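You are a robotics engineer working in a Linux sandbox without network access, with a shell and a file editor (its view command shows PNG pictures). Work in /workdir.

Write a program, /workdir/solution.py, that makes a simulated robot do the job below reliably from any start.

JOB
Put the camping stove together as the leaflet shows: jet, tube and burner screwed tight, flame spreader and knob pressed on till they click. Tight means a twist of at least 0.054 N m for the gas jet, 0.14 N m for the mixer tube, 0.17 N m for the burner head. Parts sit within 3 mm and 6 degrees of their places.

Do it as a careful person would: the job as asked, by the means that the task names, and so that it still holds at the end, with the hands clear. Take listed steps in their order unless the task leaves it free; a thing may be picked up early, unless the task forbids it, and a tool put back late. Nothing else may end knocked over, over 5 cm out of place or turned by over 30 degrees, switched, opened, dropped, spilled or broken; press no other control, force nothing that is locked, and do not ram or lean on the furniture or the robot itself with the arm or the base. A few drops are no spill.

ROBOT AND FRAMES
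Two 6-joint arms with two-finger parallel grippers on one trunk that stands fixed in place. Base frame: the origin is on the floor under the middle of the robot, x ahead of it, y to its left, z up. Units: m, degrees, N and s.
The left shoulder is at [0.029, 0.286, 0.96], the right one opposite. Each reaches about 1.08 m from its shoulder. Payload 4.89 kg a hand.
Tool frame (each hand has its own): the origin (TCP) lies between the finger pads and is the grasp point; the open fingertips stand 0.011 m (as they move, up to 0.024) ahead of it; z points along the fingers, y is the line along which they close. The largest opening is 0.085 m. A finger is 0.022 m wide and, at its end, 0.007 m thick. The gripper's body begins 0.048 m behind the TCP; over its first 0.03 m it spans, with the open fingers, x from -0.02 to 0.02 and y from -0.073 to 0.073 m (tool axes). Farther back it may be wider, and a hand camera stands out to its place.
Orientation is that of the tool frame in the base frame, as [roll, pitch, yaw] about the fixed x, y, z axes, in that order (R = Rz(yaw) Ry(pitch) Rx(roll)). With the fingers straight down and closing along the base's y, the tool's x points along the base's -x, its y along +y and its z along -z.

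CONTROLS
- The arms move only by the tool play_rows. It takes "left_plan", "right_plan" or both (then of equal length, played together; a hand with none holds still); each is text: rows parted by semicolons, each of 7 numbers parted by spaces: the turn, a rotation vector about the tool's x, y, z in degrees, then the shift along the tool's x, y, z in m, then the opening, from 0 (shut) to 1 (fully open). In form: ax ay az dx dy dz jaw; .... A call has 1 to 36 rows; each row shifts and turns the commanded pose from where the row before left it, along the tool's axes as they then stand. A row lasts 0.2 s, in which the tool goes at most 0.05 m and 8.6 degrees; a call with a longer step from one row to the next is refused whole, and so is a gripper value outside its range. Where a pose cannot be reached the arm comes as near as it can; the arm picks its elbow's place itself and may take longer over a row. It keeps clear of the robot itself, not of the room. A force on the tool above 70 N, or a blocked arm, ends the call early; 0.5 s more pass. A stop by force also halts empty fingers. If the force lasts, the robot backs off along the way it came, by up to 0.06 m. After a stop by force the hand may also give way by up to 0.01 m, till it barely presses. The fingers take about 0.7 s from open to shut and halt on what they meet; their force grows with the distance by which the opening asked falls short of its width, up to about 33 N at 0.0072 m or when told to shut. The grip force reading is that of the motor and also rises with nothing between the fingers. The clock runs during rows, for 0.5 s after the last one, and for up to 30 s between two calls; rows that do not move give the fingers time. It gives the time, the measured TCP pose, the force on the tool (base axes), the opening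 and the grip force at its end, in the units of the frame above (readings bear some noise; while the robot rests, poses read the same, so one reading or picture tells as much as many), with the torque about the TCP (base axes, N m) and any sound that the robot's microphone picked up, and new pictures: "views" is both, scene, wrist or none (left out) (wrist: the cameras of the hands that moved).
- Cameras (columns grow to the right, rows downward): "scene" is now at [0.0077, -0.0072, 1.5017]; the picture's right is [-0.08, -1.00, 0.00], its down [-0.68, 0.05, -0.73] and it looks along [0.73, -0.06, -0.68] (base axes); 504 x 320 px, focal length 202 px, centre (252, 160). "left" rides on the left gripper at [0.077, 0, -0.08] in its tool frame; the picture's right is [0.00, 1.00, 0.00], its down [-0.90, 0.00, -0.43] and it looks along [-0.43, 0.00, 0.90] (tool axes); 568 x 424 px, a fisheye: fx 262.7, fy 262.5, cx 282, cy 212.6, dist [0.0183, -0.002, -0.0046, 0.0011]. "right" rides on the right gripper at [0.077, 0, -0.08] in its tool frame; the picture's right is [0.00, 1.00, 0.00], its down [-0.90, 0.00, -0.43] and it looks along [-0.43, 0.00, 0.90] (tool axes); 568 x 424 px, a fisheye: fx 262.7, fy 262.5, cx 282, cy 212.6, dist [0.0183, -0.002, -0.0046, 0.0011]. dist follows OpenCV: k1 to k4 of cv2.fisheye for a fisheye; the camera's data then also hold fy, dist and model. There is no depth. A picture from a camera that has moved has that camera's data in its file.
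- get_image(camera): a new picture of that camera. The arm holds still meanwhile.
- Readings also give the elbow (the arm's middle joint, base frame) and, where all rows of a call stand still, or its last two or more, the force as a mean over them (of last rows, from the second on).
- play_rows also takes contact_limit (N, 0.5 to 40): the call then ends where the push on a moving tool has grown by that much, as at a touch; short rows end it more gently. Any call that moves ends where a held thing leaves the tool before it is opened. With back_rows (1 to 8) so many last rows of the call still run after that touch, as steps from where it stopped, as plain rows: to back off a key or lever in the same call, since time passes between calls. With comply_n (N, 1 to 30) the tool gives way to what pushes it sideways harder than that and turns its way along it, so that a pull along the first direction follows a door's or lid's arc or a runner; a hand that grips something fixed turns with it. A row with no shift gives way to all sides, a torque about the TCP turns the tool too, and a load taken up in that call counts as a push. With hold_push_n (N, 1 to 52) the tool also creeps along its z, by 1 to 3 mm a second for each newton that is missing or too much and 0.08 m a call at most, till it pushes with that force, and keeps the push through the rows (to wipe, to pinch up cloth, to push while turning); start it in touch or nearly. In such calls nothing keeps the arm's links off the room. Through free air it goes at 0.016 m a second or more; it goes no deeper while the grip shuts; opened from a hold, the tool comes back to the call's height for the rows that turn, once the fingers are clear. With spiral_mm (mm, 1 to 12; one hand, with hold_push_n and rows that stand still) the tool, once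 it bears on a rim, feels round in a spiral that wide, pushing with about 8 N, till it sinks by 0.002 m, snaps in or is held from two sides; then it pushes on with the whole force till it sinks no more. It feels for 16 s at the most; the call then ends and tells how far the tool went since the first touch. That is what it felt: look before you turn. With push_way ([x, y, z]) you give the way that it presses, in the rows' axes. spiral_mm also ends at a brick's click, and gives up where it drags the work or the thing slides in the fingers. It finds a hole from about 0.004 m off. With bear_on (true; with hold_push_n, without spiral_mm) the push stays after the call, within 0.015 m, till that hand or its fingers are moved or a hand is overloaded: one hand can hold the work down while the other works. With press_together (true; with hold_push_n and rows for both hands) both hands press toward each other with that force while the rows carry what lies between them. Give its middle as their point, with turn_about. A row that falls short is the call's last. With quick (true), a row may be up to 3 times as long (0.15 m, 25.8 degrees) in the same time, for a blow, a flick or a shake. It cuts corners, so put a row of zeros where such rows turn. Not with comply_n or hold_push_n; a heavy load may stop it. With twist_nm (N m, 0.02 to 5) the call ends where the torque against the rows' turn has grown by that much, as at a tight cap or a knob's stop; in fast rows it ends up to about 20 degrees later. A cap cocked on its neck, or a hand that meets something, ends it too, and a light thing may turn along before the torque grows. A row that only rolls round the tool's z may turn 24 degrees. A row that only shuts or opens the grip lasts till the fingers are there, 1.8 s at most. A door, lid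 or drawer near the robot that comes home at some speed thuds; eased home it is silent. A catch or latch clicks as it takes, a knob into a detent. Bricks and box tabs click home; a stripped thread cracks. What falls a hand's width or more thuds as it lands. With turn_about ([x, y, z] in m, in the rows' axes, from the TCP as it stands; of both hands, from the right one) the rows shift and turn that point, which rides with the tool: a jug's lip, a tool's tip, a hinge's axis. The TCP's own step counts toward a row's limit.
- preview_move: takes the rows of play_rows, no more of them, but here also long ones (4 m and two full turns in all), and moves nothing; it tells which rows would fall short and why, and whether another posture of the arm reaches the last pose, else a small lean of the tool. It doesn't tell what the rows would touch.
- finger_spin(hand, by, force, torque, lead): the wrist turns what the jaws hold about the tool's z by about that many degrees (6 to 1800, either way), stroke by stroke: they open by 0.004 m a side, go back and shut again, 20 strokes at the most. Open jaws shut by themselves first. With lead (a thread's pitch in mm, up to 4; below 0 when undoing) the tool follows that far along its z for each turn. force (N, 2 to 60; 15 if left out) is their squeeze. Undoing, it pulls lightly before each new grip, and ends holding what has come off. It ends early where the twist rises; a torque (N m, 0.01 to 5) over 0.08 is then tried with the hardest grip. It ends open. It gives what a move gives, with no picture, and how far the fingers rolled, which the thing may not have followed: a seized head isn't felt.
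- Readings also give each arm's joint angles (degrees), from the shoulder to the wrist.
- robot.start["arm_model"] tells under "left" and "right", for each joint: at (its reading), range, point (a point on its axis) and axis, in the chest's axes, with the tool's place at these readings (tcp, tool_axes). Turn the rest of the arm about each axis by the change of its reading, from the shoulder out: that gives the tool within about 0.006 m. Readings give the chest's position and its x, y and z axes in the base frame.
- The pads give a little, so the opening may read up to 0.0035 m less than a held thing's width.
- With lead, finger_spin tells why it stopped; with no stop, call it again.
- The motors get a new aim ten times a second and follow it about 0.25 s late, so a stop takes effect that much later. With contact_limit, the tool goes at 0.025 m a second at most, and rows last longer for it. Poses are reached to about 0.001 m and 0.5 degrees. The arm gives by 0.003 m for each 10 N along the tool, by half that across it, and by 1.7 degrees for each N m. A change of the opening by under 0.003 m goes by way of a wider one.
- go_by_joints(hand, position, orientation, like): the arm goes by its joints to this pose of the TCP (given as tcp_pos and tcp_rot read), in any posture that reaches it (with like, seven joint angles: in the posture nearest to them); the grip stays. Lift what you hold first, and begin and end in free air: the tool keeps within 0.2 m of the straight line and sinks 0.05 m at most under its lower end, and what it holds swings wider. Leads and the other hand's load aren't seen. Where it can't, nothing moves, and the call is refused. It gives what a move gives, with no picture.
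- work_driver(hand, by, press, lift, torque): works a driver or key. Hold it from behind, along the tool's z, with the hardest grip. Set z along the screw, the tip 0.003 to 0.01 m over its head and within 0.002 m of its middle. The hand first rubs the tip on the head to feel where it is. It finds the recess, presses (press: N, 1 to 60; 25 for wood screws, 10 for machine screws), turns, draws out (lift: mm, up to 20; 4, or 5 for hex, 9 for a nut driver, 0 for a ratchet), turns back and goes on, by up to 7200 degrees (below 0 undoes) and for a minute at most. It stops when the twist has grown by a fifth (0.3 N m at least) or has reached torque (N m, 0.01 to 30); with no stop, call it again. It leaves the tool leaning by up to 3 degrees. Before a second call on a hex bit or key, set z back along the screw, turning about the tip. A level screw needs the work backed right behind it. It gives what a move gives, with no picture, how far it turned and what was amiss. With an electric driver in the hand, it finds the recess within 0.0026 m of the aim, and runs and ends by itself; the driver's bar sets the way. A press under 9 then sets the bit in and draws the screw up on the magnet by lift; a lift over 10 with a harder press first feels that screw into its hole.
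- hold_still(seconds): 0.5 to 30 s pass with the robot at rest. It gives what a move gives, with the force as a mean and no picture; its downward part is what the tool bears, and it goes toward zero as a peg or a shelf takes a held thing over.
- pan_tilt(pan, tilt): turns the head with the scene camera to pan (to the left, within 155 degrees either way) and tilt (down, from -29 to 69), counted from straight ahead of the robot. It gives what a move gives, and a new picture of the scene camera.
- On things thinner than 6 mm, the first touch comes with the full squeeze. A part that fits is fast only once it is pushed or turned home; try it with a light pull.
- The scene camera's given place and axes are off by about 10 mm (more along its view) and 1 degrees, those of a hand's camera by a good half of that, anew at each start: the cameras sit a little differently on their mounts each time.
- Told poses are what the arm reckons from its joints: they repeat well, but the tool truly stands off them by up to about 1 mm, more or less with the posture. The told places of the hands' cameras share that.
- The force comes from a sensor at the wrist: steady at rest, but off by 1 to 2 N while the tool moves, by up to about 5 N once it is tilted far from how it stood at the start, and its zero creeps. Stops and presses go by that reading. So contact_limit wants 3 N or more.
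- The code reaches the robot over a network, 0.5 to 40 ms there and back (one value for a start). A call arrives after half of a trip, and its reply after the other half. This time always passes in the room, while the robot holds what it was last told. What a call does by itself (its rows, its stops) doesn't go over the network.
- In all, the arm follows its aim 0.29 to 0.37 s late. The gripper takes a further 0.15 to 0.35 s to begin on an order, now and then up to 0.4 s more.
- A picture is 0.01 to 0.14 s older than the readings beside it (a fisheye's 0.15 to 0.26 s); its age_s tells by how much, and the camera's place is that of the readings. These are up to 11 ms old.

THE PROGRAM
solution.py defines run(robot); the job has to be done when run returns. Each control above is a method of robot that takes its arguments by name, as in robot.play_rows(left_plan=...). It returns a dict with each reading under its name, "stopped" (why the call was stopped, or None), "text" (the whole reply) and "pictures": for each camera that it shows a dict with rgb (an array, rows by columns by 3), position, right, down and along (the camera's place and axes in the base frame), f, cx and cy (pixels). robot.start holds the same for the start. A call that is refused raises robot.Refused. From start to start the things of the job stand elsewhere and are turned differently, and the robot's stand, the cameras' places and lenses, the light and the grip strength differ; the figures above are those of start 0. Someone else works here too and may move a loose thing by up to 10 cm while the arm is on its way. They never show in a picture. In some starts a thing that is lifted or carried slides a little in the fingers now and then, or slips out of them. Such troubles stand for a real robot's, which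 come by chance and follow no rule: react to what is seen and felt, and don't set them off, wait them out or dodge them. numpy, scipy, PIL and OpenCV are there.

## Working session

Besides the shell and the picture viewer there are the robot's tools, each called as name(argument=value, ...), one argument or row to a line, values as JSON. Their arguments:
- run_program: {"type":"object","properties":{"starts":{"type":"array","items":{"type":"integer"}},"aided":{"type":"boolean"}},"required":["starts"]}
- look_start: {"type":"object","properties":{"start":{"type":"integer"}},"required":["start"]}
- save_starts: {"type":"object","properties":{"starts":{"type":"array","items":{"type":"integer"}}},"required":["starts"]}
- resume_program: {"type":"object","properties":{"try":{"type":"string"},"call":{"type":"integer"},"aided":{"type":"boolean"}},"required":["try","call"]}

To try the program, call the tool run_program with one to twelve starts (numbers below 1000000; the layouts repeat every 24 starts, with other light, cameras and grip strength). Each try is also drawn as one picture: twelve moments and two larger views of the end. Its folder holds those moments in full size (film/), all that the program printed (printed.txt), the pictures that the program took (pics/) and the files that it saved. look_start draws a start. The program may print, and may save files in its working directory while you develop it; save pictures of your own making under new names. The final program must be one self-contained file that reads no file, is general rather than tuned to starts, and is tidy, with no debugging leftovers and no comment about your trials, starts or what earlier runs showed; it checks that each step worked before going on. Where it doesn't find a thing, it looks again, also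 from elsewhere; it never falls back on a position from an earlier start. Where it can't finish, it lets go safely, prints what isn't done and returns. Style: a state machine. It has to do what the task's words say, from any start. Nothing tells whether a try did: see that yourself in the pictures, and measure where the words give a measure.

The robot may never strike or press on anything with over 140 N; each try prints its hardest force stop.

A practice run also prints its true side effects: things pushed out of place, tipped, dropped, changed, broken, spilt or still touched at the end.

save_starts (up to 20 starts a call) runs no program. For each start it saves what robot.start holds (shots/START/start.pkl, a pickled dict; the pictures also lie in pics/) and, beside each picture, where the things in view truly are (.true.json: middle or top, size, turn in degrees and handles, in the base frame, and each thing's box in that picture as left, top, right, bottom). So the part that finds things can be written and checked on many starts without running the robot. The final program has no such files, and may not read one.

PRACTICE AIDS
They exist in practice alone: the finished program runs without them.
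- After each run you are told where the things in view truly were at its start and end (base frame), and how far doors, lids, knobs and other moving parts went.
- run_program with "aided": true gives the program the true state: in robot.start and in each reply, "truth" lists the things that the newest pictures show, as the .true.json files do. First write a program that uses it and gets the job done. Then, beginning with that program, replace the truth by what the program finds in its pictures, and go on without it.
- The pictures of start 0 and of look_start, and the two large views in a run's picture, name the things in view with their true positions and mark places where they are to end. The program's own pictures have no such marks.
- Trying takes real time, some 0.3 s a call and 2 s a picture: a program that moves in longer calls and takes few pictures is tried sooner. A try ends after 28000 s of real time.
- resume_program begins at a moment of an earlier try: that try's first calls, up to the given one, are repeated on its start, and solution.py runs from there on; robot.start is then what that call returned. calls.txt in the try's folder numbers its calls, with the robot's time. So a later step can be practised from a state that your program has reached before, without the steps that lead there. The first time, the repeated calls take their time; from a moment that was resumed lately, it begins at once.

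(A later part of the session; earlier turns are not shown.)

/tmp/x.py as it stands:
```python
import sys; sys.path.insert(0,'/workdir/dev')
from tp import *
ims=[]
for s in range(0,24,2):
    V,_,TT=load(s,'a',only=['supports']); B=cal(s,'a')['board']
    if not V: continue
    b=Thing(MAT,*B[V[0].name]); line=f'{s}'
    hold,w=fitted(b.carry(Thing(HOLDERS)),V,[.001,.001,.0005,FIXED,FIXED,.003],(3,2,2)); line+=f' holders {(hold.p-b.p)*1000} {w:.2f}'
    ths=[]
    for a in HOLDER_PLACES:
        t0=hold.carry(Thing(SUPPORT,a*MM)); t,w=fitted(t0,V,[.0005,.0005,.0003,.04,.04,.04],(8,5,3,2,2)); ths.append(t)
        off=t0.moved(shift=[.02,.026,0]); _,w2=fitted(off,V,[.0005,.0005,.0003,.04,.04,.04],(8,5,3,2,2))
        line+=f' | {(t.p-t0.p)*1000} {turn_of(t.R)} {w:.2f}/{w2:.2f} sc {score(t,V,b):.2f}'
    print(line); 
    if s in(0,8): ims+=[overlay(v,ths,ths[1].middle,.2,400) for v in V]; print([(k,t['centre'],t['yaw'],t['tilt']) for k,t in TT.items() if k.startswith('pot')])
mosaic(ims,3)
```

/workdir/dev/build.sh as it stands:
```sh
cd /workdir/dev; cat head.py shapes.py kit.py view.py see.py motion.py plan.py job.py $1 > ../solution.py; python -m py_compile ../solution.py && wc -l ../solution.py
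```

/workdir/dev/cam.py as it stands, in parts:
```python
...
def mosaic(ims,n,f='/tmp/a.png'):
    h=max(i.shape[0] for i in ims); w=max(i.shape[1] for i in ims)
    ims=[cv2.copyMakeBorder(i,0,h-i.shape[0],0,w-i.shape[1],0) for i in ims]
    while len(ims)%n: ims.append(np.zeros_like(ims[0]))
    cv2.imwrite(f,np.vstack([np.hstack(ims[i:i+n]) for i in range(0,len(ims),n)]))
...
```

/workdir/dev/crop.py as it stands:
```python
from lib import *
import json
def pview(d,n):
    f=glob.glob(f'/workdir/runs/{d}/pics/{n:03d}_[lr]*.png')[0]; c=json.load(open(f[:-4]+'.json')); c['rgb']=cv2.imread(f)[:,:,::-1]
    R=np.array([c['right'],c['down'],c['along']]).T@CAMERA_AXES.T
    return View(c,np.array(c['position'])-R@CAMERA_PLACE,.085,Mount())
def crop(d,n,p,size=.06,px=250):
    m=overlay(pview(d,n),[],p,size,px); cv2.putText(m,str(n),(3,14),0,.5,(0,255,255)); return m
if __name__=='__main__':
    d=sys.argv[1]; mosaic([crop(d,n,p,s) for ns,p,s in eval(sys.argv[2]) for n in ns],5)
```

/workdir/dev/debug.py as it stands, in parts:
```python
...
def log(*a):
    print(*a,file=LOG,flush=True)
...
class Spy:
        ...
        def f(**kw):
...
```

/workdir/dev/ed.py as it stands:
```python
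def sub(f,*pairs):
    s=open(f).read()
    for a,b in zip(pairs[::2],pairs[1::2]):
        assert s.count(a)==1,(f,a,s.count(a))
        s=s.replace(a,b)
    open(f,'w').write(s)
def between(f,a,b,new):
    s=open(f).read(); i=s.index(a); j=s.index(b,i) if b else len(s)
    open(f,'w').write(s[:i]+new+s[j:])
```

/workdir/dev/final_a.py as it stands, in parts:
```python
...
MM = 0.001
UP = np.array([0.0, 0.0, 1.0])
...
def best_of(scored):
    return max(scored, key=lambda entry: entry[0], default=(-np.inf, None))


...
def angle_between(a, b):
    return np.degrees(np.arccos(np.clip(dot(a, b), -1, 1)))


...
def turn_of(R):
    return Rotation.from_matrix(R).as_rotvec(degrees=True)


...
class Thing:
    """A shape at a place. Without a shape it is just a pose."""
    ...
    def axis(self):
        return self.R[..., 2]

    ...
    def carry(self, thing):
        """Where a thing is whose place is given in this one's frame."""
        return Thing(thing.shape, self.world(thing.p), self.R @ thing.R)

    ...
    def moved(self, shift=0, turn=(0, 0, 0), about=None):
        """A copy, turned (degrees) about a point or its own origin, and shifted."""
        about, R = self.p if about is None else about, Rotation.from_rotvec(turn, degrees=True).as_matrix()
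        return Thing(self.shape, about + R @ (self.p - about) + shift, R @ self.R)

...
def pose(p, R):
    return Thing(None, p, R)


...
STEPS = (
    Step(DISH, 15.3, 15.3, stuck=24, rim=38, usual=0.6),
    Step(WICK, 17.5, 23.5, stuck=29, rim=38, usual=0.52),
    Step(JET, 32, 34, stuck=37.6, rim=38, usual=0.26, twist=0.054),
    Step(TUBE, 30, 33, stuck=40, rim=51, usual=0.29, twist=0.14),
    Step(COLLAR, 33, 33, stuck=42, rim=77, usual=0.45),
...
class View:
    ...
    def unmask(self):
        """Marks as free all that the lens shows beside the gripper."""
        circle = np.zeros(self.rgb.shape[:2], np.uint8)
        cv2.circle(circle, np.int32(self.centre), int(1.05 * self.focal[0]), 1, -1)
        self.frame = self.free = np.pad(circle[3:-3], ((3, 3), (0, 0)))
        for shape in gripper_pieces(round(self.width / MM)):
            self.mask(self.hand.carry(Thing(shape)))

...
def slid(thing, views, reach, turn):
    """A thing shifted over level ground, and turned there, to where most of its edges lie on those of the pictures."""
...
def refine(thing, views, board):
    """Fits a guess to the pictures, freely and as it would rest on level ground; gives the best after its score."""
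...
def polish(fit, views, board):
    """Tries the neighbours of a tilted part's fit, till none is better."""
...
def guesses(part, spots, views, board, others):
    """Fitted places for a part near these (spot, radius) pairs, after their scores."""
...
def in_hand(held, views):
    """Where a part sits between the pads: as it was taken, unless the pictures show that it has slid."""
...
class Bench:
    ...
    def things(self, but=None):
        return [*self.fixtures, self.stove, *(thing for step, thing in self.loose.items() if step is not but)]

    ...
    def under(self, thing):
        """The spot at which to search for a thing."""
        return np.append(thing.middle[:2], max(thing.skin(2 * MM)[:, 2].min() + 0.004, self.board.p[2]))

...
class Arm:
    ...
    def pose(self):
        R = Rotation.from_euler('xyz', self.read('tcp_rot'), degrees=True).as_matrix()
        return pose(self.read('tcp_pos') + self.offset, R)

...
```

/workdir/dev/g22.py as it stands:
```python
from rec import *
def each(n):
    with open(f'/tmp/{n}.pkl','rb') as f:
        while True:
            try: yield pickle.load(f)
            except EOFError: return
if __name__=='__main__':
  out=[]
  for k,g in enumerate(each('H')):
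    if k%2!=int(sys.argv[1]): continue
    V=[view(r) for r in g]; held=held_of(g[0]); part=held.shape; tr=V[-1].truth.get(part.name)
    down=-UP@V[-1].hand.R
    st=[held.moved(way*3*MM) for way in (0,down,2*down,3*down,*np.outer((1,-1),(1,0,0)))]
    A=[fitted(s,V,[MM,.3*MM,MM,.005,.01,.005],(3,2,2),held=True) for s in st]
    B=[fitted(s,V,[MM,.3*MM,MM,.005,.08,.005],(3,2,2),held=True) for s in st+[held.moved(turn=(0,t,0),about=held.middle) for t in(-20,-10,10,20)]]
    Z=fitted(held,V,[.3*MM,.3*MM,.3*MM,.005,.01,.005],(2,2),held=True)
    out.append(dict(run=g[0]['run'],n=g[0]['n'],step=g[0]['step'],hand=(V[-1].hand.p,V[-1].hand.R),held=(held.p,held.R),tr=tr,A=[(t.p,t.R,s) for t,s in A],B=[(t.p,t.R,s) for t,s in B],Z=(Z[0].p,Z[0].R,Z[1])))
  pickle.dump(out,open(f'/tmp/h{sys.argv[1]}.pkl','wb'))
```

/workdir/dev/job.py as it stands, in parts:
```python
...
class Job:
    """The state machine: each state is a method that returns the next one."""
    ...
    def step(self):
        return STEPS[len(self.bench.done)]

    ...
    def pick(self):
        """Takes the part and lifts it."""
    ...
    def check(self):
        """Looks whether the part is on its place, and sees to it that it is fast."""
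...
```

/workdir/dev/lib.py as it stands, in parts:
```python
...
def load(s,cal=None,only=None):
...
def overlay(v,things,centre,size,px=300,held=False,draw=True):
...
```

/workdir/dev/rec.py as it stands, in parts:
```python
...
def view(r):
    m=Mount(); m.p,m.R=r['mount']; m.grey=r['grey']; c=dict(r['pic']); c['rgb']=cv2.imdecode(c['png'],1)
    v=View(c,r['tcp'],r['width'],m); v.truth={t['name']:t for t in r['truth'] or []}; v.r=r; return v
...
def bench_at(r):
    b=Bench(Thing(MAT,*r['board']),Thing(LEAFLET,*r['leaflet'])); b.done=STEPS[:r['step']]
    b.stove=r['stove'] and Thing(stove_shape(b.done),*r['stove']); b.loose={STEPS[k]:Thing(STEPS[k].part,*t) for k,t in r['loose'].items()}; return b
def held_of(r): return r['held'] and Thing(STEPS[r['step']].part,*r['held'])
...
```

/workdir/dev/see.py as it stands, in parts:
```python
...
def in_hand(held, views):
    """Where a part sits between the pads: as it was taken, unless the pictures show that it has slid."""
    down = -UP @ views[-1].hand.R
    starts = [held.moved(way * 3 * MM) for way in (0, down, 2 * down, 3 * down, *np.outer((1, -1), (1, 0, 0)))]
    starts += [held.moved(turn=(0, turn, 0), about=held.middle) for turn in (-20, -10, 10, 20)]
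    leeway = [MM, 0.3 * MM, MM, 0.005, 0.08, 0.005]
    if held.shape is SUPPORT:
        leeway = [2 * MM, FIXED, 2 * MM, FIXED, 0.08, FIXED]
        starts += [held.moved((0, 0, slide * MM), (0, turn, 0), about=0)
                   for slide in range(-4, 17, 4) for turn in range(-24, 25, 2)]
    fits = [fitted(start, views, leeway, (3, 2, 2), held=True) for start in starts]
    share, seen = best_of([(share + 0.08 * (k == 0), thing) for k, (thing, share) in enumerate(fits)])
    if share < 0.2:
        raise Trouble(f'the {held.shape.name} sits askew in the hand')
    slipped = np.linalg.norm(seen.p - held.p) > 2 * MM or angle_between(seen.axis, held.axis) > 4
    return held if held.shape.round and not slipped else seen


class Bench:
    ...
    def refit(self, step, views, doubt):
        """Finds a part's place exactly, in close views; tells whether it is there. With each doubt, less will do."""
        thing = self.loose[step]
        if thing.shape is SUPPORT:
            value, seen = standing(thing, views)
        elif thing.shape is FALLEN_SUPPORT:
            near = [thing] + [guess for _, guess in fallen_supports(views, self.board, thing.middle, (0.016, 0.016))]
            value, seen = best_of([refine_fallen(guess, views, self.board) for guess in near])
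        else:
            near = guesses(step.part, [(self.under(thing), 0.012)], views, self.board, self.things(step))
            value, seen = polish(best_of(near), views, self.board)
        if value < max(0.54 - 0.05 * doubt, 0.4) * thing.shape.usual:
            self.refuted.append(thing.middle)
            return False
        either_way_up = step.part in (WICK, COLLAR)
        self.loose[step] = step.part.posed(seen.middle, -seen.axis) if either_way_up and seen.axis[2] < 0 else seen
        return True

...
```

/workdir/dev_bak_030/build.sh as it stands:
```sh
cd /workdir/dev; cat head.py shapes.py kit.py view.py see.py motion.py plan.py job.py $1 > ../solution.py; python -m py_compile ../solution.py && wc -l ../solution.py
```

```bash
cd /workdir/dev; export OMP_NUM_THREADS=1 OPENBLAS_NUM_THREADS=1
cat > g23.py <<'E'
from lib import *
D=pickle.load(open('/tmp/h0.pkl','rb'))+pickle.load(open('/tmp/h1.pkl','rb')); D.sort(key=lambda d:(d['step'],d['run']))
def err(d,p,R):
    t=pose(*d['hand']).carry(Thing(STEPS[d['step']].part,p,R)); e=(t.middle-d['tr']['centre'])*1000
    return f"e{np.hypot(*e[:2]):4.1f},{e[2]:4.1f} t{angle_between(t.axis,UP):3.0f}"
for d in D:
    if not d['tr']: continue
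    H=Thing(None,*d['held']); pick=lambda X:max(enumerate(X),key=lambda kx:kx[1][2]+.08*(kx[0]==0))[1]
    a,b=pick(d['A']),pick(d['B'])
    sl=lambda x:np.linalg.norm(x[0]-H.p)>.002 or angle_between(x[1][:,2],H.axis)>4
    t=pose(*d['hand']).carry(Thing(STEPS[d['step']].part,*d['held'])); e=np.linalg.norm(t.middle-d['tr']['centre'])
    if sl(a) or sl(b) or e>.0024 or abs(d['tr']['tilt']-angle_between(t.axis,UP))>4:
        print(d['run'],d['n'],STEPS[d['step']].part.name[-5:],'T%2d'%d['tr']['tilt'],'| plan',err(d,*d['held']),'z%.2f'%d['Z'][2],'| A','*' if sl(a) else ' ',err(d,*a[:2]),'%.2f'%a[2],'| B','*' if sl(b) else ' ',err(d,*b[:2]),'%.2f'%b[2],'b0 %.2f'%d['B'][0][2])
for k in range(9):
    x=np.array([d['Z'][2] for d in D if d['step']==k]); y=np.array([max(a[2] for a in d['A']) for d in D if d['step']==k]); print(k,len(x),np.percentile(x,[0,10,50,100]),np.percentile(y,[0,10,50,100]))
E
python g23.py
```

```text
(24, 34) 49  dish T 0 | plan e 0.3, 3.1 t  0 z0.12 | A * e 0.2,-0.7 t  0 0.34 | B * e 0.2,-0.7 t  0 0.34 b0 0.13
(27, 0) 50  dish T24 | plan e273.2,51.9 t  0 z0.04 | A   e273.2,51.6 t  0 0.04 | B   e273.2,51.6 t  1 0.04 b0 0.04
(27, 0) 162  dish T24 | plan e272.9,50.3 t  0 z0.05 | A   e273.0,50.4 t  0 0.05 | B   e273.0,50.3 t  1 0.05 b0 0.05
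(27, 2) 163  dish T 0 | plan e212.9,49.3 t  0 z0.05 | A   e212.6,49.5 t  0 0.05 | B   e212.6,49.4 t  0 0.05 b0 0.05
(27, 2) 50  dish T 0 | plan e167.5,47.6 t  0 z0.06 | A   e167.6,47.5 t  0 0.06 | B   e167.6,47.5 t  1 0.06 b0 0.06
(27, 2) 208  dish T 0 | plan e165.7,48.2 t  0 z0.04 | A   e165.9,48.5 t  0 0.04 | B   e165.9,48.5 t  1 0.04 b0 0.04
(27, 4) 225  dish T 0 | plan e192.4,47.1 t  0 z0.04 | A   e192.3,47.1 t  0 0.04 | B   e192.4,47.1 t  0 0.04 b0 0.04
(27, 8) 97  dish T 0 | plan e384.4,65.1 t  0 z0.07 | A   e384.4,65.2 t  0 0.07 | B   e384.3,65.2 t  1 0.07 b0 0.07
(27, 8) 48  dish T 0 | plan e384.0,59.2 t  0 z0.05 | A   e383.9,59.2 t  0 0.04 | B   e384.0,59.1 t  1 0.05 b0 0.05
(27, 8) 133  dish T 0 | plan e354.3,58.8 t  0 z0.04 | A   e354.3,58.8 t  0 0.05 | B   e354.3,58.9 t  2 0.05 b0 0.05
(27, 11) 50  dish T 0 | plan e208.7,48.5 t  0 z0.05 | A   e208.6,48.1 t  0 0.05 | B   e208.6,48.2 t  3 0.06 b0 0.06
(27, 11) 101  dish T 0 | plan e209.8,47.5 t  0 z0.06 | A   e209.7,47.5 t  0 0.06 | B   e209.8,47.6 t  1 0.06 b0 0.06
(27, 19) 99  dish T 0 | plan e166.5,48.3 t  0 z0.04 | A   e166.4,48.3 t  0 0.04 | B   e166.4,48.3 t  3 0.04 b0 0.04
(27, 19) 49  dish T 0 | plan e166.1,48.6 t  0 z0.05 | A   e166.1,48.0 t  0 0.06 | B   e166.1,48.2 t  3 0.06 b0 0.06
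(28, 3) 50  dish T20 | plan e117.6,50.6 t  0 z0.07 | A   e117.7,50.9 t  0 0.07 | B   e117.7,50.9 t  0 0.07 b0 0.07
(28, 3) 142  dish T20 | plan e209.4,50.4 t  0 z0.02 | A   e208.9,50.3 t  0 0.03 | B   e209.1,50.4 t  2 0.03 b0 0.03
(28, 3) 97  dish T20 | plan e116.9,50.3 t  0 z0.08 | A   e117.0,50.2 t  0 0.08 | B   e117.0,50.2 t  0 0.08 b0 0.08
(28, 5) 233  dish T19 | plan e208.8,52.1 t  0 z0.03 | A   e208.8,51.9 t  0 0.03 | B   e208.7,51.9 t  1 0.03 b0 0.03
(28, 7) 50  dish T 0 | plan e343.2,59.6 t  0 z0.06 | A   e343.3,59.6 t  0 0.06 | B   e343.3,59.6 t  1 0.06 b0 0.06
(28, 7) 99  dish T 0 | plan e342.2,62.5 t  0 z0.06 | A   e342.2,62.5 t  0 0.06 | B   e342.2,62.5 t  0 0.06 b0 0.06
(28, 13) 50  dish T 0 | plan e246.8,48.3 t  0 z0.05 | A   e246.8,48.1 t  0 0.05 | B   e246.7,48.1 t  2 0.06 b0 0.06
(28, 13) 191  dish T 0 | plan e247.1,49.3 t  0 z0.07 | A   e247.0,49.0 t  0 0.07 | B   e247.0,49.3 t  3 0.07 b0 0.07
(28, 17) 186  dish T17 | plan e178.9,51.7 t  0 z0.03 | A   e178.9,51.7 t  0 0.03 | B   e178.9,51.7 t  1 0.03 b0 0.03
(28, 17) 224  dish T17 | plan e223.9,52.6 t  0 z0.03 | A   e224.1,52.8 t  0 0.03 | B   e224.1,52.8 t  0 0.03 b0 0.03
(28, 22) 50  dish T19 | plan e304.8,51.5 t  0 z0.06 | A   e304.9,51.4 t  0 0.06 | B   e304.9,51.3 t  0 0.06 b0 0.06
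(28, 22) 102  dish T19 | plan e307.1,52.1 t  0 z0.05 | A   e307.3,52.1 t  0 0.05 | B   e307.3,52.1 t  1 0.05 b0 0.05
(25, 42) 85  ring T 1 | plan e 0.9, 2.1 t  0 z0.18 | A * e 1.1,-0.9 t  1 0.32 | B * e 1.5,-1.4 t  2 0.33 b0 0.23
(27, 0) 203  ring T 0 | plan e155.4,59.1 t  0 z0.06 | A   e155.5,59.1 t  0 0.06 | B   e155.5,59.1 t  0 0.06 b0 0.06
(27, 0) 354  ring T 0 | plan e155.4,60.8 t  0 z0.04 | A   e155.3,60.7 t  0 0.05 | B   e155.3,60.6 t  3 0.06 b0 0.06
(27, 2) 249  ring T 0 | plan e145.6,59.0 t  0 z0.04 | A   e145.7,59.1 t  0 0.05 | B   e145.7,59.1 t  1 0.05 b0 0.05
(27, 2) 296  ring T 0 | plan e144.6,58.7 t  0 z0.08 | A   e144.8,58.8 t  0 0.07 | B   e144.8,58.7 t  2 0.08 b0 0.08
(27, 4) 322  ring T 0 | plan e300.0,59.3 t  0 z0.08 | A   e299.8,59.1 t  0 0.09 | B   e299.7,59.1 t  1 0.09 b0 0.09
(27, 8) 176  ring T 0 | plan e138.7,59.2 t  0 z0.05 | A   e138.9,59.4 t  0 0.06 | B   e138.8,59.5 t  0 0.06 b0 0.06
(27, 8) 277  ring T 0 | plan e138.2,58.2 t  0 z0.04 | A   e138.1,58.0 t  0 0.04 | B   e138.2,58.1 t  1 0.05 b0 0.05
(27, 11) 206  ring T 0 | plan e145.7,57.9 t  0 z0.07 | A   e145.7,57.7 t  0 0.07 | B   e145.7,57.7 t  2 0.07 b0 0.07
(27, 19) 198  ring T 0 | plan e235.8,58.9 t  0 z0.03 | A   e235.9,58.8 t  0 0.04 | B   e235.8,58.9 t  2 0.05 b0 0.05
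(27, 19) 150  ring T 0 | plan e236.6,57.6 t  0 z0.05 | A   e236.4,57.6 t  0 0.05 | B   e236.4,57.6 t  0 0.05 b0 0.05
(28, 3) 241  ring T23 | plan e181.4,54.6 t  0 z0.05 | A   e181.7,54.7 t  0 0.06 | B   e181.6,54.8 t  1 0.06 b0 0.06
(28, 3) 189  ring T23 | plan e182.6,53.6 t  0 z0.06 | A   e182.3,53.5 t  0 0.07 | B   e182.3,54.0 t  2 0.07 b0 0.07
(28, 5) 277  ring T31 | plan e224.1,50.2 t  0 z0.05 | A   e224.1,50.8 t  0 0.06 | B   e224.1,50.8 t  1 0.06 b0 0.06
(28, 5) 328  ring T31 | plan e225.7,53.9 t  1 z0.06 | A   e225.4,53.6 t  0 0.06 | B   e225.5,54.0 t  2 0.06 b0 0.06
(28, 7) 153  ring T 0 | plan e146.1,47.2 t  0 z0.05 | A   e146.1,47.3 t  0 0.05 | B   e146.2,47.4 t  1 0.05 b0 0.05
(28, 7) 202  ring T 0 | plan e146.9,50.2 t  0 z0.06 | A   e147.1,50.0 t  0 0.07 | B   e147.0,49.9 t  3 0.07 b0 0.07
(28, 13) 236  ring T 0 | plan e119.7,47.1 t  0 z0.06 | A   e119.7,47.2 t  0 0.06 | B   e119.7,47.2 t  1 0.06 b0 0.06
(28, 13) 282  ring T 0 | plan e119.6,48.3 t  0 z0.04 | A   e119.6,48.0 t  0 0.04 | B   e119.6,48.0 t  4 0.04 b0 0.04
(28, 17) 269  ring T 0 | plan e232.1,57.9 t  0 z0.04 | A   e232.4,58.1 t  0 0.05 | B   e232.4,58.0 t  1 0.05 b0 0.05
(28, 17) 313  ring T 0 | plan e231.4,57.7 t  0 z0.04 | A   e231.7,57.8 t  0 0.04 | B   e231.6,57.7 t  1 0.04 b0 0.04
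(28, 22) 150  ring T 0 | plan e128.9,46.6 t  0 z0.05 | A   e128.8,46.5 t  0 0.05 | B   e128.8,46.4 t  1 0.05 b0 0.05
(28, 22) 202  ring T 0 | plan e128.6,47.8 t  0 z0.05 | A   e128.7,47.8 t  0 0.05 | B   e128.7,47.8 t  1 0.05 b0 0.05
(29, 18) 253  ring T 0 | plan e 0.4,-2.5 t  0 z0.32 | A   e 0.3,-2.0 t  0 0.32 | B   e 0.3,-2.0 t  0 0.31 b0 0.31
(31, 80) 80  ring T 0 | plan e 0.5, 2.6 t  0 z0.26 | A   e 0.3, 2.4 t  0 0.26 | B   e 0.5, 2.1 t  1 0.27 b0 0.27
(21, 3) 238 s jet T54 | plan e 5.4, 2.4 t  0 z0.14 | A   e 5.3, 1.9 t  0 0.15 | B   e 5.3, 1.9 t  0 0.15 b0 0.15
(21, 3) 322 s jet T54 | plan e 5.1,-3.2 t  0 z0.20 | A   e 5.1,-3.2 t  0 0.20 | B   e 5.2,-3.2 t  0 0.20 b0 0.20
(21, 3) 402 s jet T54 | plan e 5.0,-3.4 t  0 z0.21 | A   e 5.1,-3.4 t  0 0.21 | B   e 5.1,-3.3 t  1 0.21 b0 0.21
(21, 3) 279 s jet T54 | plan e 4.8,-3.5 t  0 z0.19 | A   e 4.7,-3.5 t  0 0.19 | B   e 4.7,-3.4 t  1 0.19 b0 0.19
(21, 3) 361 s jet T54 | plan e 5.0,-2.9 t  0 z0.20 | A   e 5.1,-2.8 t  0 0.21 | B   e 5.1,-2.7 t  1 0.21 b0 0.21
(21, 3) 439 s jet T54 | plan e 4.9,-3.7 t  0 z0.21 | A   e 4.8,-3.6 t  0 0.21 | B   e 4.9,-3.4 t  1 0.22 b0 0.22
(27, 0) 402 s jet T 0 | plan e348.4,59.7 t  0 z0.16 | A   e348.3,59.7 t  0 0.16 | B   e348.3,59.7 t  0 0.16 b0 0.16
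(27, 0) 454 s jet T 0 | plan e348.4,64.9 t  0 z0.11 | A   e348.5,64.8 t  0 0.11 | B   e348.5,64.9 t  0 0.11 b0 0.11
(27, 2) 340 s jet T 0 | plan e252.0,48.8 t  0 z0.07 | A   e251.8,49.0 t  0 0.07 | B   e251.8,49.0 t  1 0.08 b0 0.08
(27, 2) 386 s jet T 0 | plan e252.2,49.5 t  0 z0.06 | A   e252.8,49.2 t  0 0.08 | B   e252.8,49.2 t  1 0.08 b0 0.08
(27, 4) 416 s jet T 0 | plan e265.9,53.5 t  0 z0.09 | A   e265.5,53.7 t  0 0.11 | B   e265.6,53.6 t  1 0.10 b0 0.10
(27, 4) 371 s jet T 0 | plan e266.6,49.8 t  0 z0.06 | A   e266.7,49.6 t  1 0.06 | B   e266.6,49.7 t  1 0.06 b0 0.06
(27, 8) 330 s jet T 0 | plan e204.9,49.2 t  0 z0.10 | A   e204.5,49.3 t  0 0.11 | B   e204.4,49.2 t  2 0.11 b0 0.11
(27, 8) 427 s jet T 0 | plan e204.5,47.7 t  0 z0.08 | A   e204.1,48.1 t  0 0.11 | B   e204.0,47.9 t  2 0.11 b0 0.11
(27, 11) 306 s jet T 0 | plan e336.2,62.2 t  0 z0.13 | A   e336.3,62.2 t  0 0.11 | B   e336.3,62.2 t  0 0.12 b0 0.12
(27, 11) 260 s jet T 0 | plan e335.4,59.4 t  0 z0.10 | A   e335.7,59.2 t  0 0.11 | B   e335.7,59.3 t  1 0.11 b0 0.11
(27, 19) 292 s jet T 0 | plan e237.8,47.1 t  0 z0.06 | A   e237.8,47.0 t  0 0.06 | B   e237.9,47.0 t  0 0.06 b0 0.06
(27, 19) 242 s jet T 0 | plan e237.4,46.9 t  0 z0.06 | A   e237.5,46.8 t  0 0.06 | B   e237.5,46.9 t  2 0.06 b0 0.06
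(28, 3) 340 s jet T 0 | plan e283.9,49.8 t  0 z0.06 | A   e283.9,49.7 t  0 0.06 | B   e284.0,49.8 t  1 0.07 b0 0.07
(28, 3) 287 s jet T 0 | plan e283.7,49.5 t  0 z0.10 | A   e283.6,49.6 t  0 0.10 | B   e283.6,49.6 t  1 0.10 b0 0.10
(28, 5) 375 s jet T 0 | plan e107.0,49.0 t  0 z0.08 | A   e107.0,49.1 t  0 0.08 | B   e107.0,49.1 t  0 0.08 b0 0.08
(28, 5) 474 s jet T 0 | plan e107.6,47.1 t  0 z0.07 | A   e107.6,47.1 t  0 0.07 | B   e107.6,47.2 t  0 0.07 b0 0.07
(28, 7) 247 s jet T90 | plan e343.8,61.3 t  0 z0.10 | A   e343.8,61.4 t  0 0.10 | B   e343.8,61.4 t  1 0.09 b0 0.09
(28, 7) 297 s jet T90 | plan e344.2,62.6 t  0 z0.09 | A   e344.2,62.5 t  0 0.08 | B   e344.2,62.5 t  0 0.08 b0 0.08
(28, 13) 330 s jet T90 | plan e265.6,51.3 t  0 z0.05 | A   e266.1,51.0 t  0 0.07 | B   e266.0,51.1 t  1 0.07 b0 0.07
(28, 13) 382 s jet T90 | plan e264.8,51.3 t  0 z0.12 | A   e265.0,51.2 t  0 0.11 | B   e265.0,51.3 t  0 0.12 b0 0.12
(28, 17) 358 s jet T 0 | plan e226.7,48.1 t  0 z0.10 | A   e226.7,48.2 t  0 0.10 | B   e226.8,48.2 t  0 0.10 b0 0.10
(28, 17) 413 s jet T 0 | plan e226.6,46.9 t  0 z0.10 | A   e226.4,47.1 t  0 0.10 | B   e226.4,47.1 t  0 0.10 b0 0.10
(28, 22) 250 s jet T 0 | plan e286.2,47.5 t  0 z0.06 | A   e285.5,47.7 t  0 0.10 | B   e285.5,47.6 t  2 0.10 b0 0.10
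(28, 22) 301 s jet T 0 | plan e287.4,48.0 t  0 z0.11 | A   e287.0,48.1 t  0 0.12 | B   e287.0,48.1 t  0 0.12 b0 0.12
(29, 6) 413 s jet T 1 | plan e 0.5, 3.2 t  0 z0.12 | A   e 0.3, 3.3 t  0 0.12 | B   e 0.3, 2.9 t  3 0.14 b0 0.14
(31, 94) 119 s jet T 0 | plan e 1.2,-0.7 t  0 z0.10 | A * e 1.4,-1.6 t  0 0.25 | B * e 1.4,-1.6 t  0 0.25 b0 0.11
(33, 1445) 115 s jet T 1 | plan e 0.6,-0.1 t  0 z0.22 | A * e 1.2,-2.9 t  0 0.36 | B * e 1.1,-0.1 t 12 0.36 b0 0.24
(25, 44) 223  tube T 1 | plan e 1.0, 3.4 t  0 z0.25 | A * e 0.4, 2.2 t  1 0.36 | B * e 0.2, 2.0 t  1 0.37 b0 0.25
(30, 14) 405 ollar T 0 | plan e 0.4,-2.8 t  0 z0.20 | A   e 0.5,-0.9 t  1 0.43 | B   e 0.7,-1.2 t  2 0.44 b0 0.44
(30, 22) 410 ollar T179 | plan e 1.8,-0.1 t  0 z0.41 | A   e 1.3,-0.6 t  0 0.42 | B   e 1.2,-0.5 t  1 0.42 b0 0.42
(25, 41) 340 guard T 3 | plan e 4.8,-2.1 t  0 z0.21 | A   e 5.0,-2.3 t  0 0.21 | B   e 5.0,-2.3 t  0 0.21 b0 0.21
(25, 41) 376 guard T 3 | plan e 4.1,-1.9 t  0 z0.11 | A * e 2.0,-2.6 t  1 0.26 | B * e 1.8,-2.4 t  1 0.27 b0 0.14
(25, 44) 348 guard T 0 | plan e 0.7, 3.9 t  0 z0.23 | A   e 0.7, 4.8 t  0 0.26 | B   e 0.7, 4.8 t  0 0.26 b0 0.26
(26, 47) 330 guard T 2 | plan e 3.6, 2.5 t  0 z0.06 | A * e 1.4,-1.2 t  2 0.36 | B * e 1.0,-0.9 t  3 0.40 b0 0.06
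(21, 46) 617 eader T90 | plan e 3.8,-3.5 t  0 z0.13 | A   e 3.7,-3.4 t  0 0.13 | B   e 3.8,-3.5 t  1 0.14 b0 0.14
(21, 46) 742 eader T90 | plan e 4.6,-3.8 t  0 z0.09 | A * e 4.2,-2.3 t  0 0.26 | B * e 4.1,-2.3 t  1 0.26 b0 0.10
(29, 0) 1162 eader T179 | plan e 1.3,-8.7 t  0 z0.44 | A   e 1.3,-8.3 t  1 0.45 | B   e 1.5,-8.6 t  1 0.47 b0 0.47
(29, 21) 1399 eader T178 | plan e 0.6,-9.1 t  0 z0.31 | A   e 0.8,-9.4 t  0 0.31 | B   e 0.8,-9.6 t  1 0.31 b0 0.31
(26, 47) 478  knob T 0 | plan e 0.3, 4.6 t  0 z0.22 | A   e 0.6, 4.3 t  1 0.23 | B   e 0.4, 4.5 t  1 0.23 b0 0.23
(26, 50) 483  knob T 1 | plan e 0.2,-0.5 t  0 z0.24 | A   e 0.5,-0.1 t  0 0.25 | B * e 0.6,-0.1 t  9 0.37 b0 0.25
0 68 [0.02 0.04 0.33 0.45] [0.03 0.05 0.33 0.45]
1 63 [0.03 0.04 0.3  0.4 ] [0.05 0.06 0.31 0.4 ]
2 72 [0.05 0.07 0.21 0.35] [0.07 0.1  0.23 0.38]
3 41 [0.24 0.27 0.34 0.42] [0.27 0.29 0.35 0.42]
4 38 [0.2  0.31 0.4  0.47] [0.28 0.37 0.41 0.49]
5 39 [0.06 0.23 0.39 0.45] [0.21 0.34 0.4  0.45]
6 40 [0.22 0.28 0.34 0.48] [0.25 0.3  0.35 0.49]
7 42 [0.09 0.26 0.38 0.47] [0.18 0.3  0.39 0.48]
8 37 [0.18 0.22 0.28 0.38] [0.23 0.25 0.31 0.41]
```

```bash
cd /workdir/dev; export OMP_NUM_THREADS=1 OPENBLAS_NUM_THREADS=1
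cat > g24.py <<'E'
from g22 import *
from crop import pview
g=[g for g in each('H') if g[0]['run']==(33,1445) and g[0]['step']==2][0]; V0=[view(r) for r in g]; held=held_of(g[0])
V=[pview('032_start1445',n) for n in(183,185)]
for v in V: v.mount=V0[0].mount; v.width=.012; v.unmask()
print([turn_of(a.hand.R.T@b.hand.R) for a,b in zip(V,V0)])
h=in_hand(held,V); print((h.p-held.p)*1000,turn_of(h.R@held.R.T))
h0=in_hand(held,V0)
mosaic([overlay(v,[t],held.middle,.04,300,held=True) for v,t in((V[1],held),(V[1],h),(V0[1],held),(V0[1],h0))],4)
E
python g24.py
```

```text
[array([-0.4 ,  0.14,  0.08]), array([ 0.06,  0.01, -0.1 ])]
[0. 0. 0.] [0. 0. 0.]
```

View /tmp/a.png

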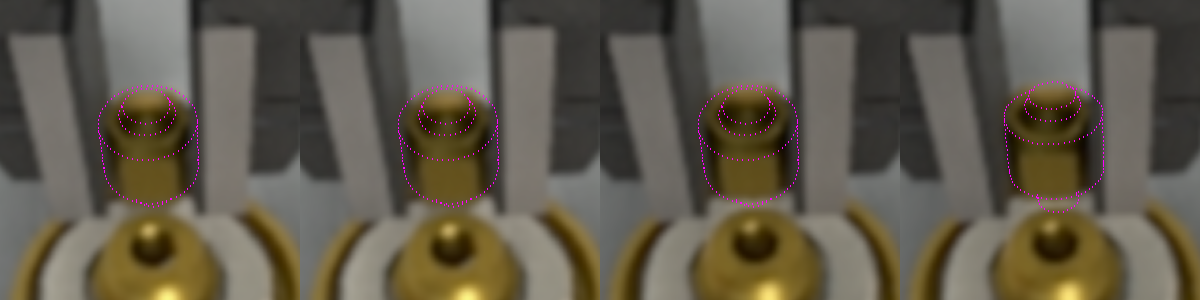

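```bash
cd /workdir; sed -n 154,191p runs/032_start1445/calls.txt | awk '{printf "%s:%.1f ", $1, $2-p; p=$2}'; cat > solution.py <<'E'
def run(robot):
    s = robot.start
    print({k: s[k] for k in s if k.startswith('left_') and 'joint' not in k}, s.get('stopped'))
    r = robot.get_image(camera='left')
    print([(t['name'], t['centre'], t['tilt'], t.get('foot_top_z')) for t in r['truth'] if t['name'] in ('gas jet', 'stove base')])
E
```

```text
154:354.2 155:0.0 156:5.5 157:0.0 158:2.6 159:1.3 160:1.3 161:1.7 162:1.1 163:1.5 164:1.4 165:1.3 166:1.3 167:1.6 168:1.1 169:1.5 170:1.3 171:1.3 172:1.3 173:1.3 174:0.9 175:1.3 176:1.3 177:1.3 178:1.4 179:1.3 180:1.3 181:0.9 182:1.3 183:1.3 184:1.3 185:1.3 186:1.4 187:1.2 188:0.9 189:1.4 190:1.5 191:4.7 
```

resume_program(
  try="032_start1445",
  call=187,
  aided=true,
)

```text
start 1445: the program ran to its end; ended at 400 s after 1 calls; force stops 0; side effects: st jet is still touched; picture: runs/034_start1445/film.png
truly, at the start (base frame, m): pot support middle [0.932, -0.111, 0.805], turned 180.0 degrees; pot support middle [0.932, -0.163, 0.805], turned 180.0 degrees; pot support middle [0.932, -0.215, 0.805], turned 180.0 degrees; priming dish middle [0.733, 0.032, 0.752], turned 170.0 degrees; wick ring middle [0.94, 0.256, 0.753], turned 9.0 degrees; air collar middle [0.991, 0.058, 0.758], turned -117.0 degrees; wind guard middle [0.735, 0.2, 0.756], turned -110.0 degrees; gas jet middle [0.747, -0.076, 0.76], turned 97.0 degrees; mixer tube middle [0.831, 0.19, 0.774], turned 143.0 degrees; burner head middle [0.779, -0.133, 0.766], turned -95.0 degrees; flame spreader middle [0.722, -0.242, 0.754], turned 97.0 degrees; valve knob middle [0.988, -0.272, 0.749], turned 151.0 degrees
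truly, at the end (base frame, m): pot support middle [0.932, -0.111, 0.805], turned 180.0 degrees; pot support middle [0.932, -0.163, 0.805], turned 180.0 degrees; pot support middle [0.932, -0.215, 0.805], turned 180.0 degrees; priming dish middle [0.88, 0.0, 0.771], turned -168.0 degrees; wick ring middle [0.88, 0.0, 0.774], turned 67.0 degrees; air collar middle [0.991, 0.058, 0.758], turned -117.0 degrees; wind guard middle [0.735, 0.2, 0.756], turned -110.0 degrees; gas jet middle [0.879, 0.001, 0.795], turned 99.0 degrees; mixer tube middle [0.831, 0.19, 0.774], turned 143.0 degrees; burner head middle [0.779, -0.133, 0.766], turned -95.0 degrees; flame spreader middle [0.722, -0.242, 0.754], turned 97.0 degrees; valve knob middle [0.988, -0.272, 0.749], turned 151.0 degrees; stove base middle [0.874, 0.0, 0.77], turned -90.0 degrees; stove kit board middle [0.875, 0.0, 0.754], turned -90.0 degrees; stove leaflet middle [1.132, 0.008, 0.873], turned -92.0 degrees; door middle [0.25, -0.672, 0.999], turned to 0.0 degrees (shut 0.0, open 100.0)
truly, parts that move: door turns from 0 (shut) to 100 (open) degrees: 0 at the start, 0 to 0 on the way, 0 at the end
{'left_tcp_pos': [0.8708, 0.0039, 0.8164], 'left_tcp_rot': [-179.9, 22.2, 160.0], 'left_wrist_force': [-2.4, 1.0, 0.3], 'left_wrist_torque': [-0.02, 0.15, -0.07], 'left_width': 0.012, 'left_grasp_force': 23.6, 'left_elbow': [0.4041, 0.2969, 1.1769]} stopped in row 2 (left hand): the force on the tool changed by as much as was asked; the commanded pose now lies on the row's line, as far along as the tool got
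[('gas jet', [0.879, 0.001, 0.795], 19, [0.783, 0.807]), ('stove base', [0.874, 0.0, 0.77], 0, [0.751, 0.789])]
```

```bash
cd /workdir/dev; export OMP_NUM_THREADS=1 OPENBLAS_NUM_THREADS=1
cat > g25.py <<'E'
from lib import *
D=pickle.load(open('/tmp/h0.pkl','rb'))+pickle.load(open('/tmp/h1.pkl','rb'))
for k in range(9):
    x=[]
    for d in D:
        if d['step']!=k or not d['tr']: continue
        t=pose(*d['hand']).carry(Thing(STEPS[k].part,*d['held'])); e=np.linalg.norm(t.middle-d['tr']['centre'])
        if e<.007 and d['tr']['tilt']<8:
            pick=lambda X:max(s+.08*(i==0) for i,(_,_,s) in enumerate(X)); x.append((round(pick(d['A']),2),round(pick(d['B']),2)))
    print(k,len(x),[tuple(map(float,a)) for a in sorted(x)[:4]])
E
python g25.py
cat > g26.py <<'E'
from g22 import *
out=[]
def polish2(fit,views,board):
    while fit[1]:
        value,thing=fit; up=abs(thing.axis[2])>=.999
        starts=[thing.moved(shift=way*2*MM) for way in ((*thing.R.T[:2],*-thing.R.T[:2]) if up else (*thing.R.T,*-thing.R.T))]
        if not up: starts+=[thing.moved(turn=way*7,about=thing.middle) for way in (*thing.R.T[:2],*-thing.R.T[:2])]
        fit=best_of([fit]+[refine(s,views,board) for s in starts])
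        if fit[0]<value+.01: break
    return fit
for k,g in enumerate(each('I')):
    if k%2!=int(sys.argv[1]): continue
    b=bench_at(g[0]); V=[view(r) for r in g]; step=STEPS[g[0]['step']]; t=b.loose[step]; tr=next((v.truth[step.part.name] for v in V if step.part.name in v.truth),None)
    near=guesses(step.part,[(b.under(t),.012)],V,b.board,b.things(step)); prior=refine(t,V,b.board)
    F=[polish(best_of(near),V,b.board)]; F.append(polish(prior,V,b.board) if prior[0]>best_of(near)[0] else F[0]); F.append(polish2(F[1],V,b.board) if abs(F[1][1].axis[2])>=.999 else F[1])
    out.append((g[0]['run'],g[0]['step'],tr,[(v/step.part.usual,x and x.middle,x and angle_between(x.axis,UP)) for v,x in F]))
pickle.dump(out,open(f'/tmp/i{sys.argv[1]}.pkl','wb'))
E
(timeout 560 python g26.py 0 & timeout 560 python g26.py 1; wait)
cat > g27.py <<'E'
from lib import *
D=pickle.load(open('/tmp/i0.pkl','rb'))+pickle.load(open('/tmp/i1.pkl','rb')); E=[]
for run,k,tr,F in D:
    e=[np.linalg.norm(m-tr['centre'])*1000 if tr and m is not None else 999 for v,m,a in F]
    if max(e)<5: E.append(e)
    if np.ptp([f[0] for f in F])>.06 or max(e)>2.2: print(run,STEPS[k].part.name[-5:],tr and tr['tilt'],' | '.join(f'{v:.2f} e{x:.1f} t{a or 0:.0f}' for (v,m,a),x in zip(F,e)))
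print(len(E),np.mean(E,0))
E
python g27.py
```

```text
0 43 [(0.34, 0.34), (0.38, 0.38), (0.39, 0.39), (0.4, 0.4)]
1 40 [(0.32, 0.33), (0.34, 0.35), (0.36, 0.35), (0.36, 0.37)]
2 42 [(0.2, 0.22), (0.25, 0.25), (0.25, 0.26), (0.29, 0.29)]
3 41 [(0.35, 0.35), (0.35, 0.35), (0.36, 0.36), (0.36, 0.37)]
4 37 [(0.36, 0.38), (0.4, 0.42), (0.43, 0.45), (0.44, 0.47)]
5 39 [(0.26, 0.27), (0.29, 0.29), (0.34, 0.34), (0.36, 0.4)]
6 40 [(0.33, 0.34), (0.35, 0.35), (0.36, 0.38), (0.36, 0.43)]
7 38 [(0.35, 0.37), (0.38, 0.38), (0.38, 0.4), (0.4, 0.4)]
8 37 [(0.31, 0.31), (0.31, 0.32), (0.32, 0.36), (0.33, 0.33)]
(24, 37) s jet 90 0.16 e143.2 t69 | 0.22 e142.9 t145 | 0.22 e142.9 t145
(24, 37) guard 0 0.84 e1.5 t0 | 1.04 e0.5 t0 | 1.05 e0.5 t0
(25, 39)  ring 0 -inf e999.0 t0 | -0.15 e74.6 t0 | -0.14 e74.2 t0
(33, 1445)  tube 0 0.42 e2.7 t0 | 0.88 e0.4 t0 | 0.88 e0.4 t0
(33, 1445) eader 90 -inf e999.0 t0 | -0.19 e60.3 t90 | -0.19 e60.3 t90
(24, 33)  head 0 -inf e999.0 t0 | -0.17 e71.7 t0 | -0.17 e73.8 t0
(26, 70) s jet 90 -inf e999.0 t0 | -0.20 e86.7 t0 | -0.20 e86.7 t0
(31, 93)  tube 0 -inf e999.0 t0 | -0.27 e90.5 t0 | -0.27 e89.1 t0
(33, 1445)  tube 0 0.43 e2.8 t0 | 0.89 e0.4 t0 | 0.89 e0.4 t0
(33, 1445)  tube 0 0.40 e2.7 t0 | 0.87 e0.6 t0 | 0.87 e0.6 t0
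255 [0.66 0.62 0.62]
```

```bash
cd /workdir/dev; export OMP_NUM_THREADS=1 OPENBLAS_NUM_THREADS=1
cat > _p.py <<'E'
from ed import *
sub('see.py',"""    starts += [held.moved(turn=(0, turn, 0), about=held.middle) for turn in (-20, -10, 10, 20)]
    leeway = [MM, 0.3 * MM, MM, 0.005, 0.08, 0.005]
""","""    leeway = [MM, 0.3 * MM, MM, 0.005, 0.01, 0.005]
""",
'''    """Where a part sits between the pads: as it was taken, unless the pictures show that it has slid."""
''','''    """Where a part sits between the pads: as it was taken, unless the pictures show that it has slid.

    A round part isn't let turn in the fit: from the hand's own camera, a turn of it looks like a slide.
    """
''',
"""    slipped = np.linalg.norm(seen.p - held.p) > 2 * MM or angle_between(seen.axis, held.axis) > 4
    return held if held.shape.round and not slipped else seen
""","""    return held if held.shape.round and np.linalg.norm(seen.p - held.p) < 2 * MM else seen
""",
"value, seen = polish(best_of(near), views, self.board)","value, seen = polish(best_of([*near, refine(thing, views, self.board)]), views, self.board)")
E
python _p.py; grep -n "def refit(" -A18 see.py | grep -n "thing = " 
cat > e14.py <<'E'

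def run(robot):
    """resumed with the jet upside down beside the base"""
    spy=Spy(robot); j=Job(spy); check=Job.check; once=[]
    def chk(s):
        r=check(s)
        if len(s.bench.done)==2 and not once: once.append(1); s.touched=True; return s.survey
        return s.finish if len(s.bench.done)==3 else r
    Job.check=chk
    t0=time.time()
    try: j.run()
    except Exception: log(traceback.format_exc()); raise
    finally: log('END',NOW['n'],'calls',round(time.time()-t0),'s real',round(time.process_time()),'cpu')
E
cat debug.py e14.py > x.py; sh build.sh x.py
```

```text
3:437-        thing = self.loose[step]
2211 ../solution.py
```

```bash
cd /workdir/dev; cat > _p.py <<'E'
from ed import *
sub('see.py',"""            value, seen = polish(best_of([*near, refine(thing, views, self.board)]), views, self.board)
""","""            near.append(refine(Thing(step.part, thing.p, thing.R), views, self.board))
            value, seen = polish(best_of(near), views, self.board)
""")
E
python _p.py; sh build.sh x.py
```

```text
2212 ../solution.py
```

resume_program(
  try="032_start1445",
  call=201,
  aided=true,
)

```text
start 1445: the program ran to its end; ended at 1055 s after 240 calls; force stops 0; side effects: none; picture: runs/035_start1445/film.png
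truly, at the start (base frame, m): pot support middle [0.932, -0.111, 0.805], turned 180.0 degrees; pot support middle [0.932, -0.163, 0.805], turned 180.0 degrees; pot support middle [0.932, -0.215, 0.805], turned 180.0 degrees; priming dish middle [0.733, 0.032, 0.752], turned 170.0 degrees; wick ring middle [0.94, 0.256, 0.753], turned 9.0 degrees; air collar middle [0.991, 0.058, 0.758], turned -117.0 degrees; wind guard middle [0.735, 0.2, 0.756], turned -110.0 degrees; gas jet middle [0.747, -0.076, 0.76], turned 97.0 degrees; mixer tube middle [0.831, 0.19, 0.774], turned 143.0 degrees; burner head middle [0.779, -0.133, 0.766], turned -95.0 degrees; flame spreader middle [0.722, -0.242, 0.754], turned 97.0 degrees; valve knob middle [0.988, -0.272, 0.749], turned 151.0 degrees
truly, at the end (base frame, m): pot support middle [0.932, -0.111, 0.805], turned 180.0 degrees; pot support middle [0.932, -0.163, 0.805], turned 180.0 degrees; pot support middle [0.932, -0.215, 0.805], turned 180.0 degrees; priming dish middle [0.881, 0.0, 0.771], turned -168.0 degrees; wick ring middle [0.88, 0.0, 0.774], turned 67.0 degrees; air collar middle [0.991, 0.058, 0.758], turned -117.0 degrees; wind guard middle [0.735, 0.2, 0.756], turned -110.0 degrees; gas jet middle [0.842, 0.015, 0.76], turned -6.0 degrees; mixer tube middle [0.831, 0.19, 0.774], turned 143.0 degrees; burner head middle [0.779, -0.133, 0.766], turned -95.0 degrees; flame spreader middle [0.722, -0.242, 0.754], turned 97.0 degrees; valve knob middle [0.988, -0.272, 0.749], turned 151.0 degrees; door middle [0.25, -0.672, 0.999], turned to 0.0 degrees (shut 0.0, open 100.0)
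truly, parts that move: door turns from 0 (shut) to 100 (open) degrees: 0 at the start, 0 to 0 on the way, 0 at the end
choose: the priming dish is not to be seen
choose: the priming dish is not to be seen
choose: the priming dish is not to be seen
choose: the priming dish is not to be seen
choose: the priming dish is not to be seen
choose: the priming dish is not to be seen
choose: the priming dish is not to be seen
Not done: priming dish, wick ring, gas jet, mixer tube, air collar, wind guard, burner head, flame spreader, valve knob, pot support, pot support, pot support
```

```bash
cd /workdir/dev; cat > e14.py <<'E'

def run(robot):
    """resumed with the jet upside down beside the base"""
    spy=Spy(robot); j=Job(spy); check=Job.check; fs=first_sight
    def fs2(*a):
        b=fs(*a); b.done=STEPS[:2]; return b
    globals()['first_sight']=fs2; j.touched=True; j.setbacks=4
    def chk(s):
        r=check(s); log('CHECK OK'); return s.finish
    Job.check=chk
    t0=time.time()
    try: j.run()
    except Exception: log(traceback.format_exc()); raise
    finally: log('END',NOW['n'],'calls',round(time.time()-t0),'s real',round(time.process_time()),'cpu')
E
cat debug.py e14.py > x.py; sh build.sh x.py
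```

```text
2213 ../solution.py
```

resume_program(
  try="032_start1445",
  call=201,
  aided=true,
)

```text
start 1445: the program ran to its end; ended at 1027 s after 227 calls; force stops 0; side effects: none; picture: runs/036_start1445/film.png
truly, at the start (base frame, m): pot support middle [0.932, -0.111, 0.805], turned 180.0 degrees; pot support middle [0.932, -0.163, 0.805], turned 180.0 degrees; pot support middle [0.932, -0.215, 0.805], turned 180.0 degrees; priming dish middle [0.733, 0.032, 0.752], turned 170.0 degrees; wick ring middle [0.94, 0.256, 0.753], turned 9.0 degrees; air collar middle [0.991, 0.058, 0.758], turned -117.0 degrees; wind guard middle [0.735, 0.2, 0.756], turned -110.0 degrees; gas jet middle [0.747, -0.076, 0.76], turned 97.0 degrees; mixer tube middle [0.831, 0.19, 0.774], turned 143.0 degrees; burner head middle [0.779, -0.133, 0.766], turned -95.0 degrees; flame spreader middle [0.722, -0.242, 0.754], turned 97.0 degrees; valve knob middle [0.988, -0.272, 0.749], turned 151.0 degrees
truly, at the end (base frame, m): pot support middle [0.932, -0.111, 0.805], turned 180.0 degrees; pot support middle [0.932, -0.215, 0.805], turned 180.0 degrees; priming dish middle [0.88, 0.0, 0.771], turned -168.0 degrees; wick ring middle [0.88, 0.0, 0.774], turned 67.0 degrees; air collar middle [0.991, 0.058, 0.758], turned -117.0 degrees; wind guard middle [0.735, 0.2, 0.756], turned -110.0 degrees; gas jet middle [0.88, 0.0, 0.795], turned 51.0 degrees; mixer tube middle [0.831, 0.19, 0.774], turned 143.0 degrees; burner head middle [0.779, -0.133, 0.766], turned -95.0 degrees; flame spreader middle [0.722, -0.242, 0.754], turned 97.0 degrees; valve knob middle [0.988, -0.272, 0.749], turned 151.0 degrees; door middle [0.25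, -0.672, 0.999], turned to 0.0 degrees (shut 0.0, open 100.0)
truly, parts that move: door turns from 0 (shut) to 100 (open) degrees: 0 at the start, 0 to 0 on the way, 0 at the end
inspect: no way to take the gas jet
pick: left arm: out of reach
Not done: gas jet, mixer tube, air collar, wind guard, burner head, flame spreader, valve knob, pot support, pot support, pot support
```

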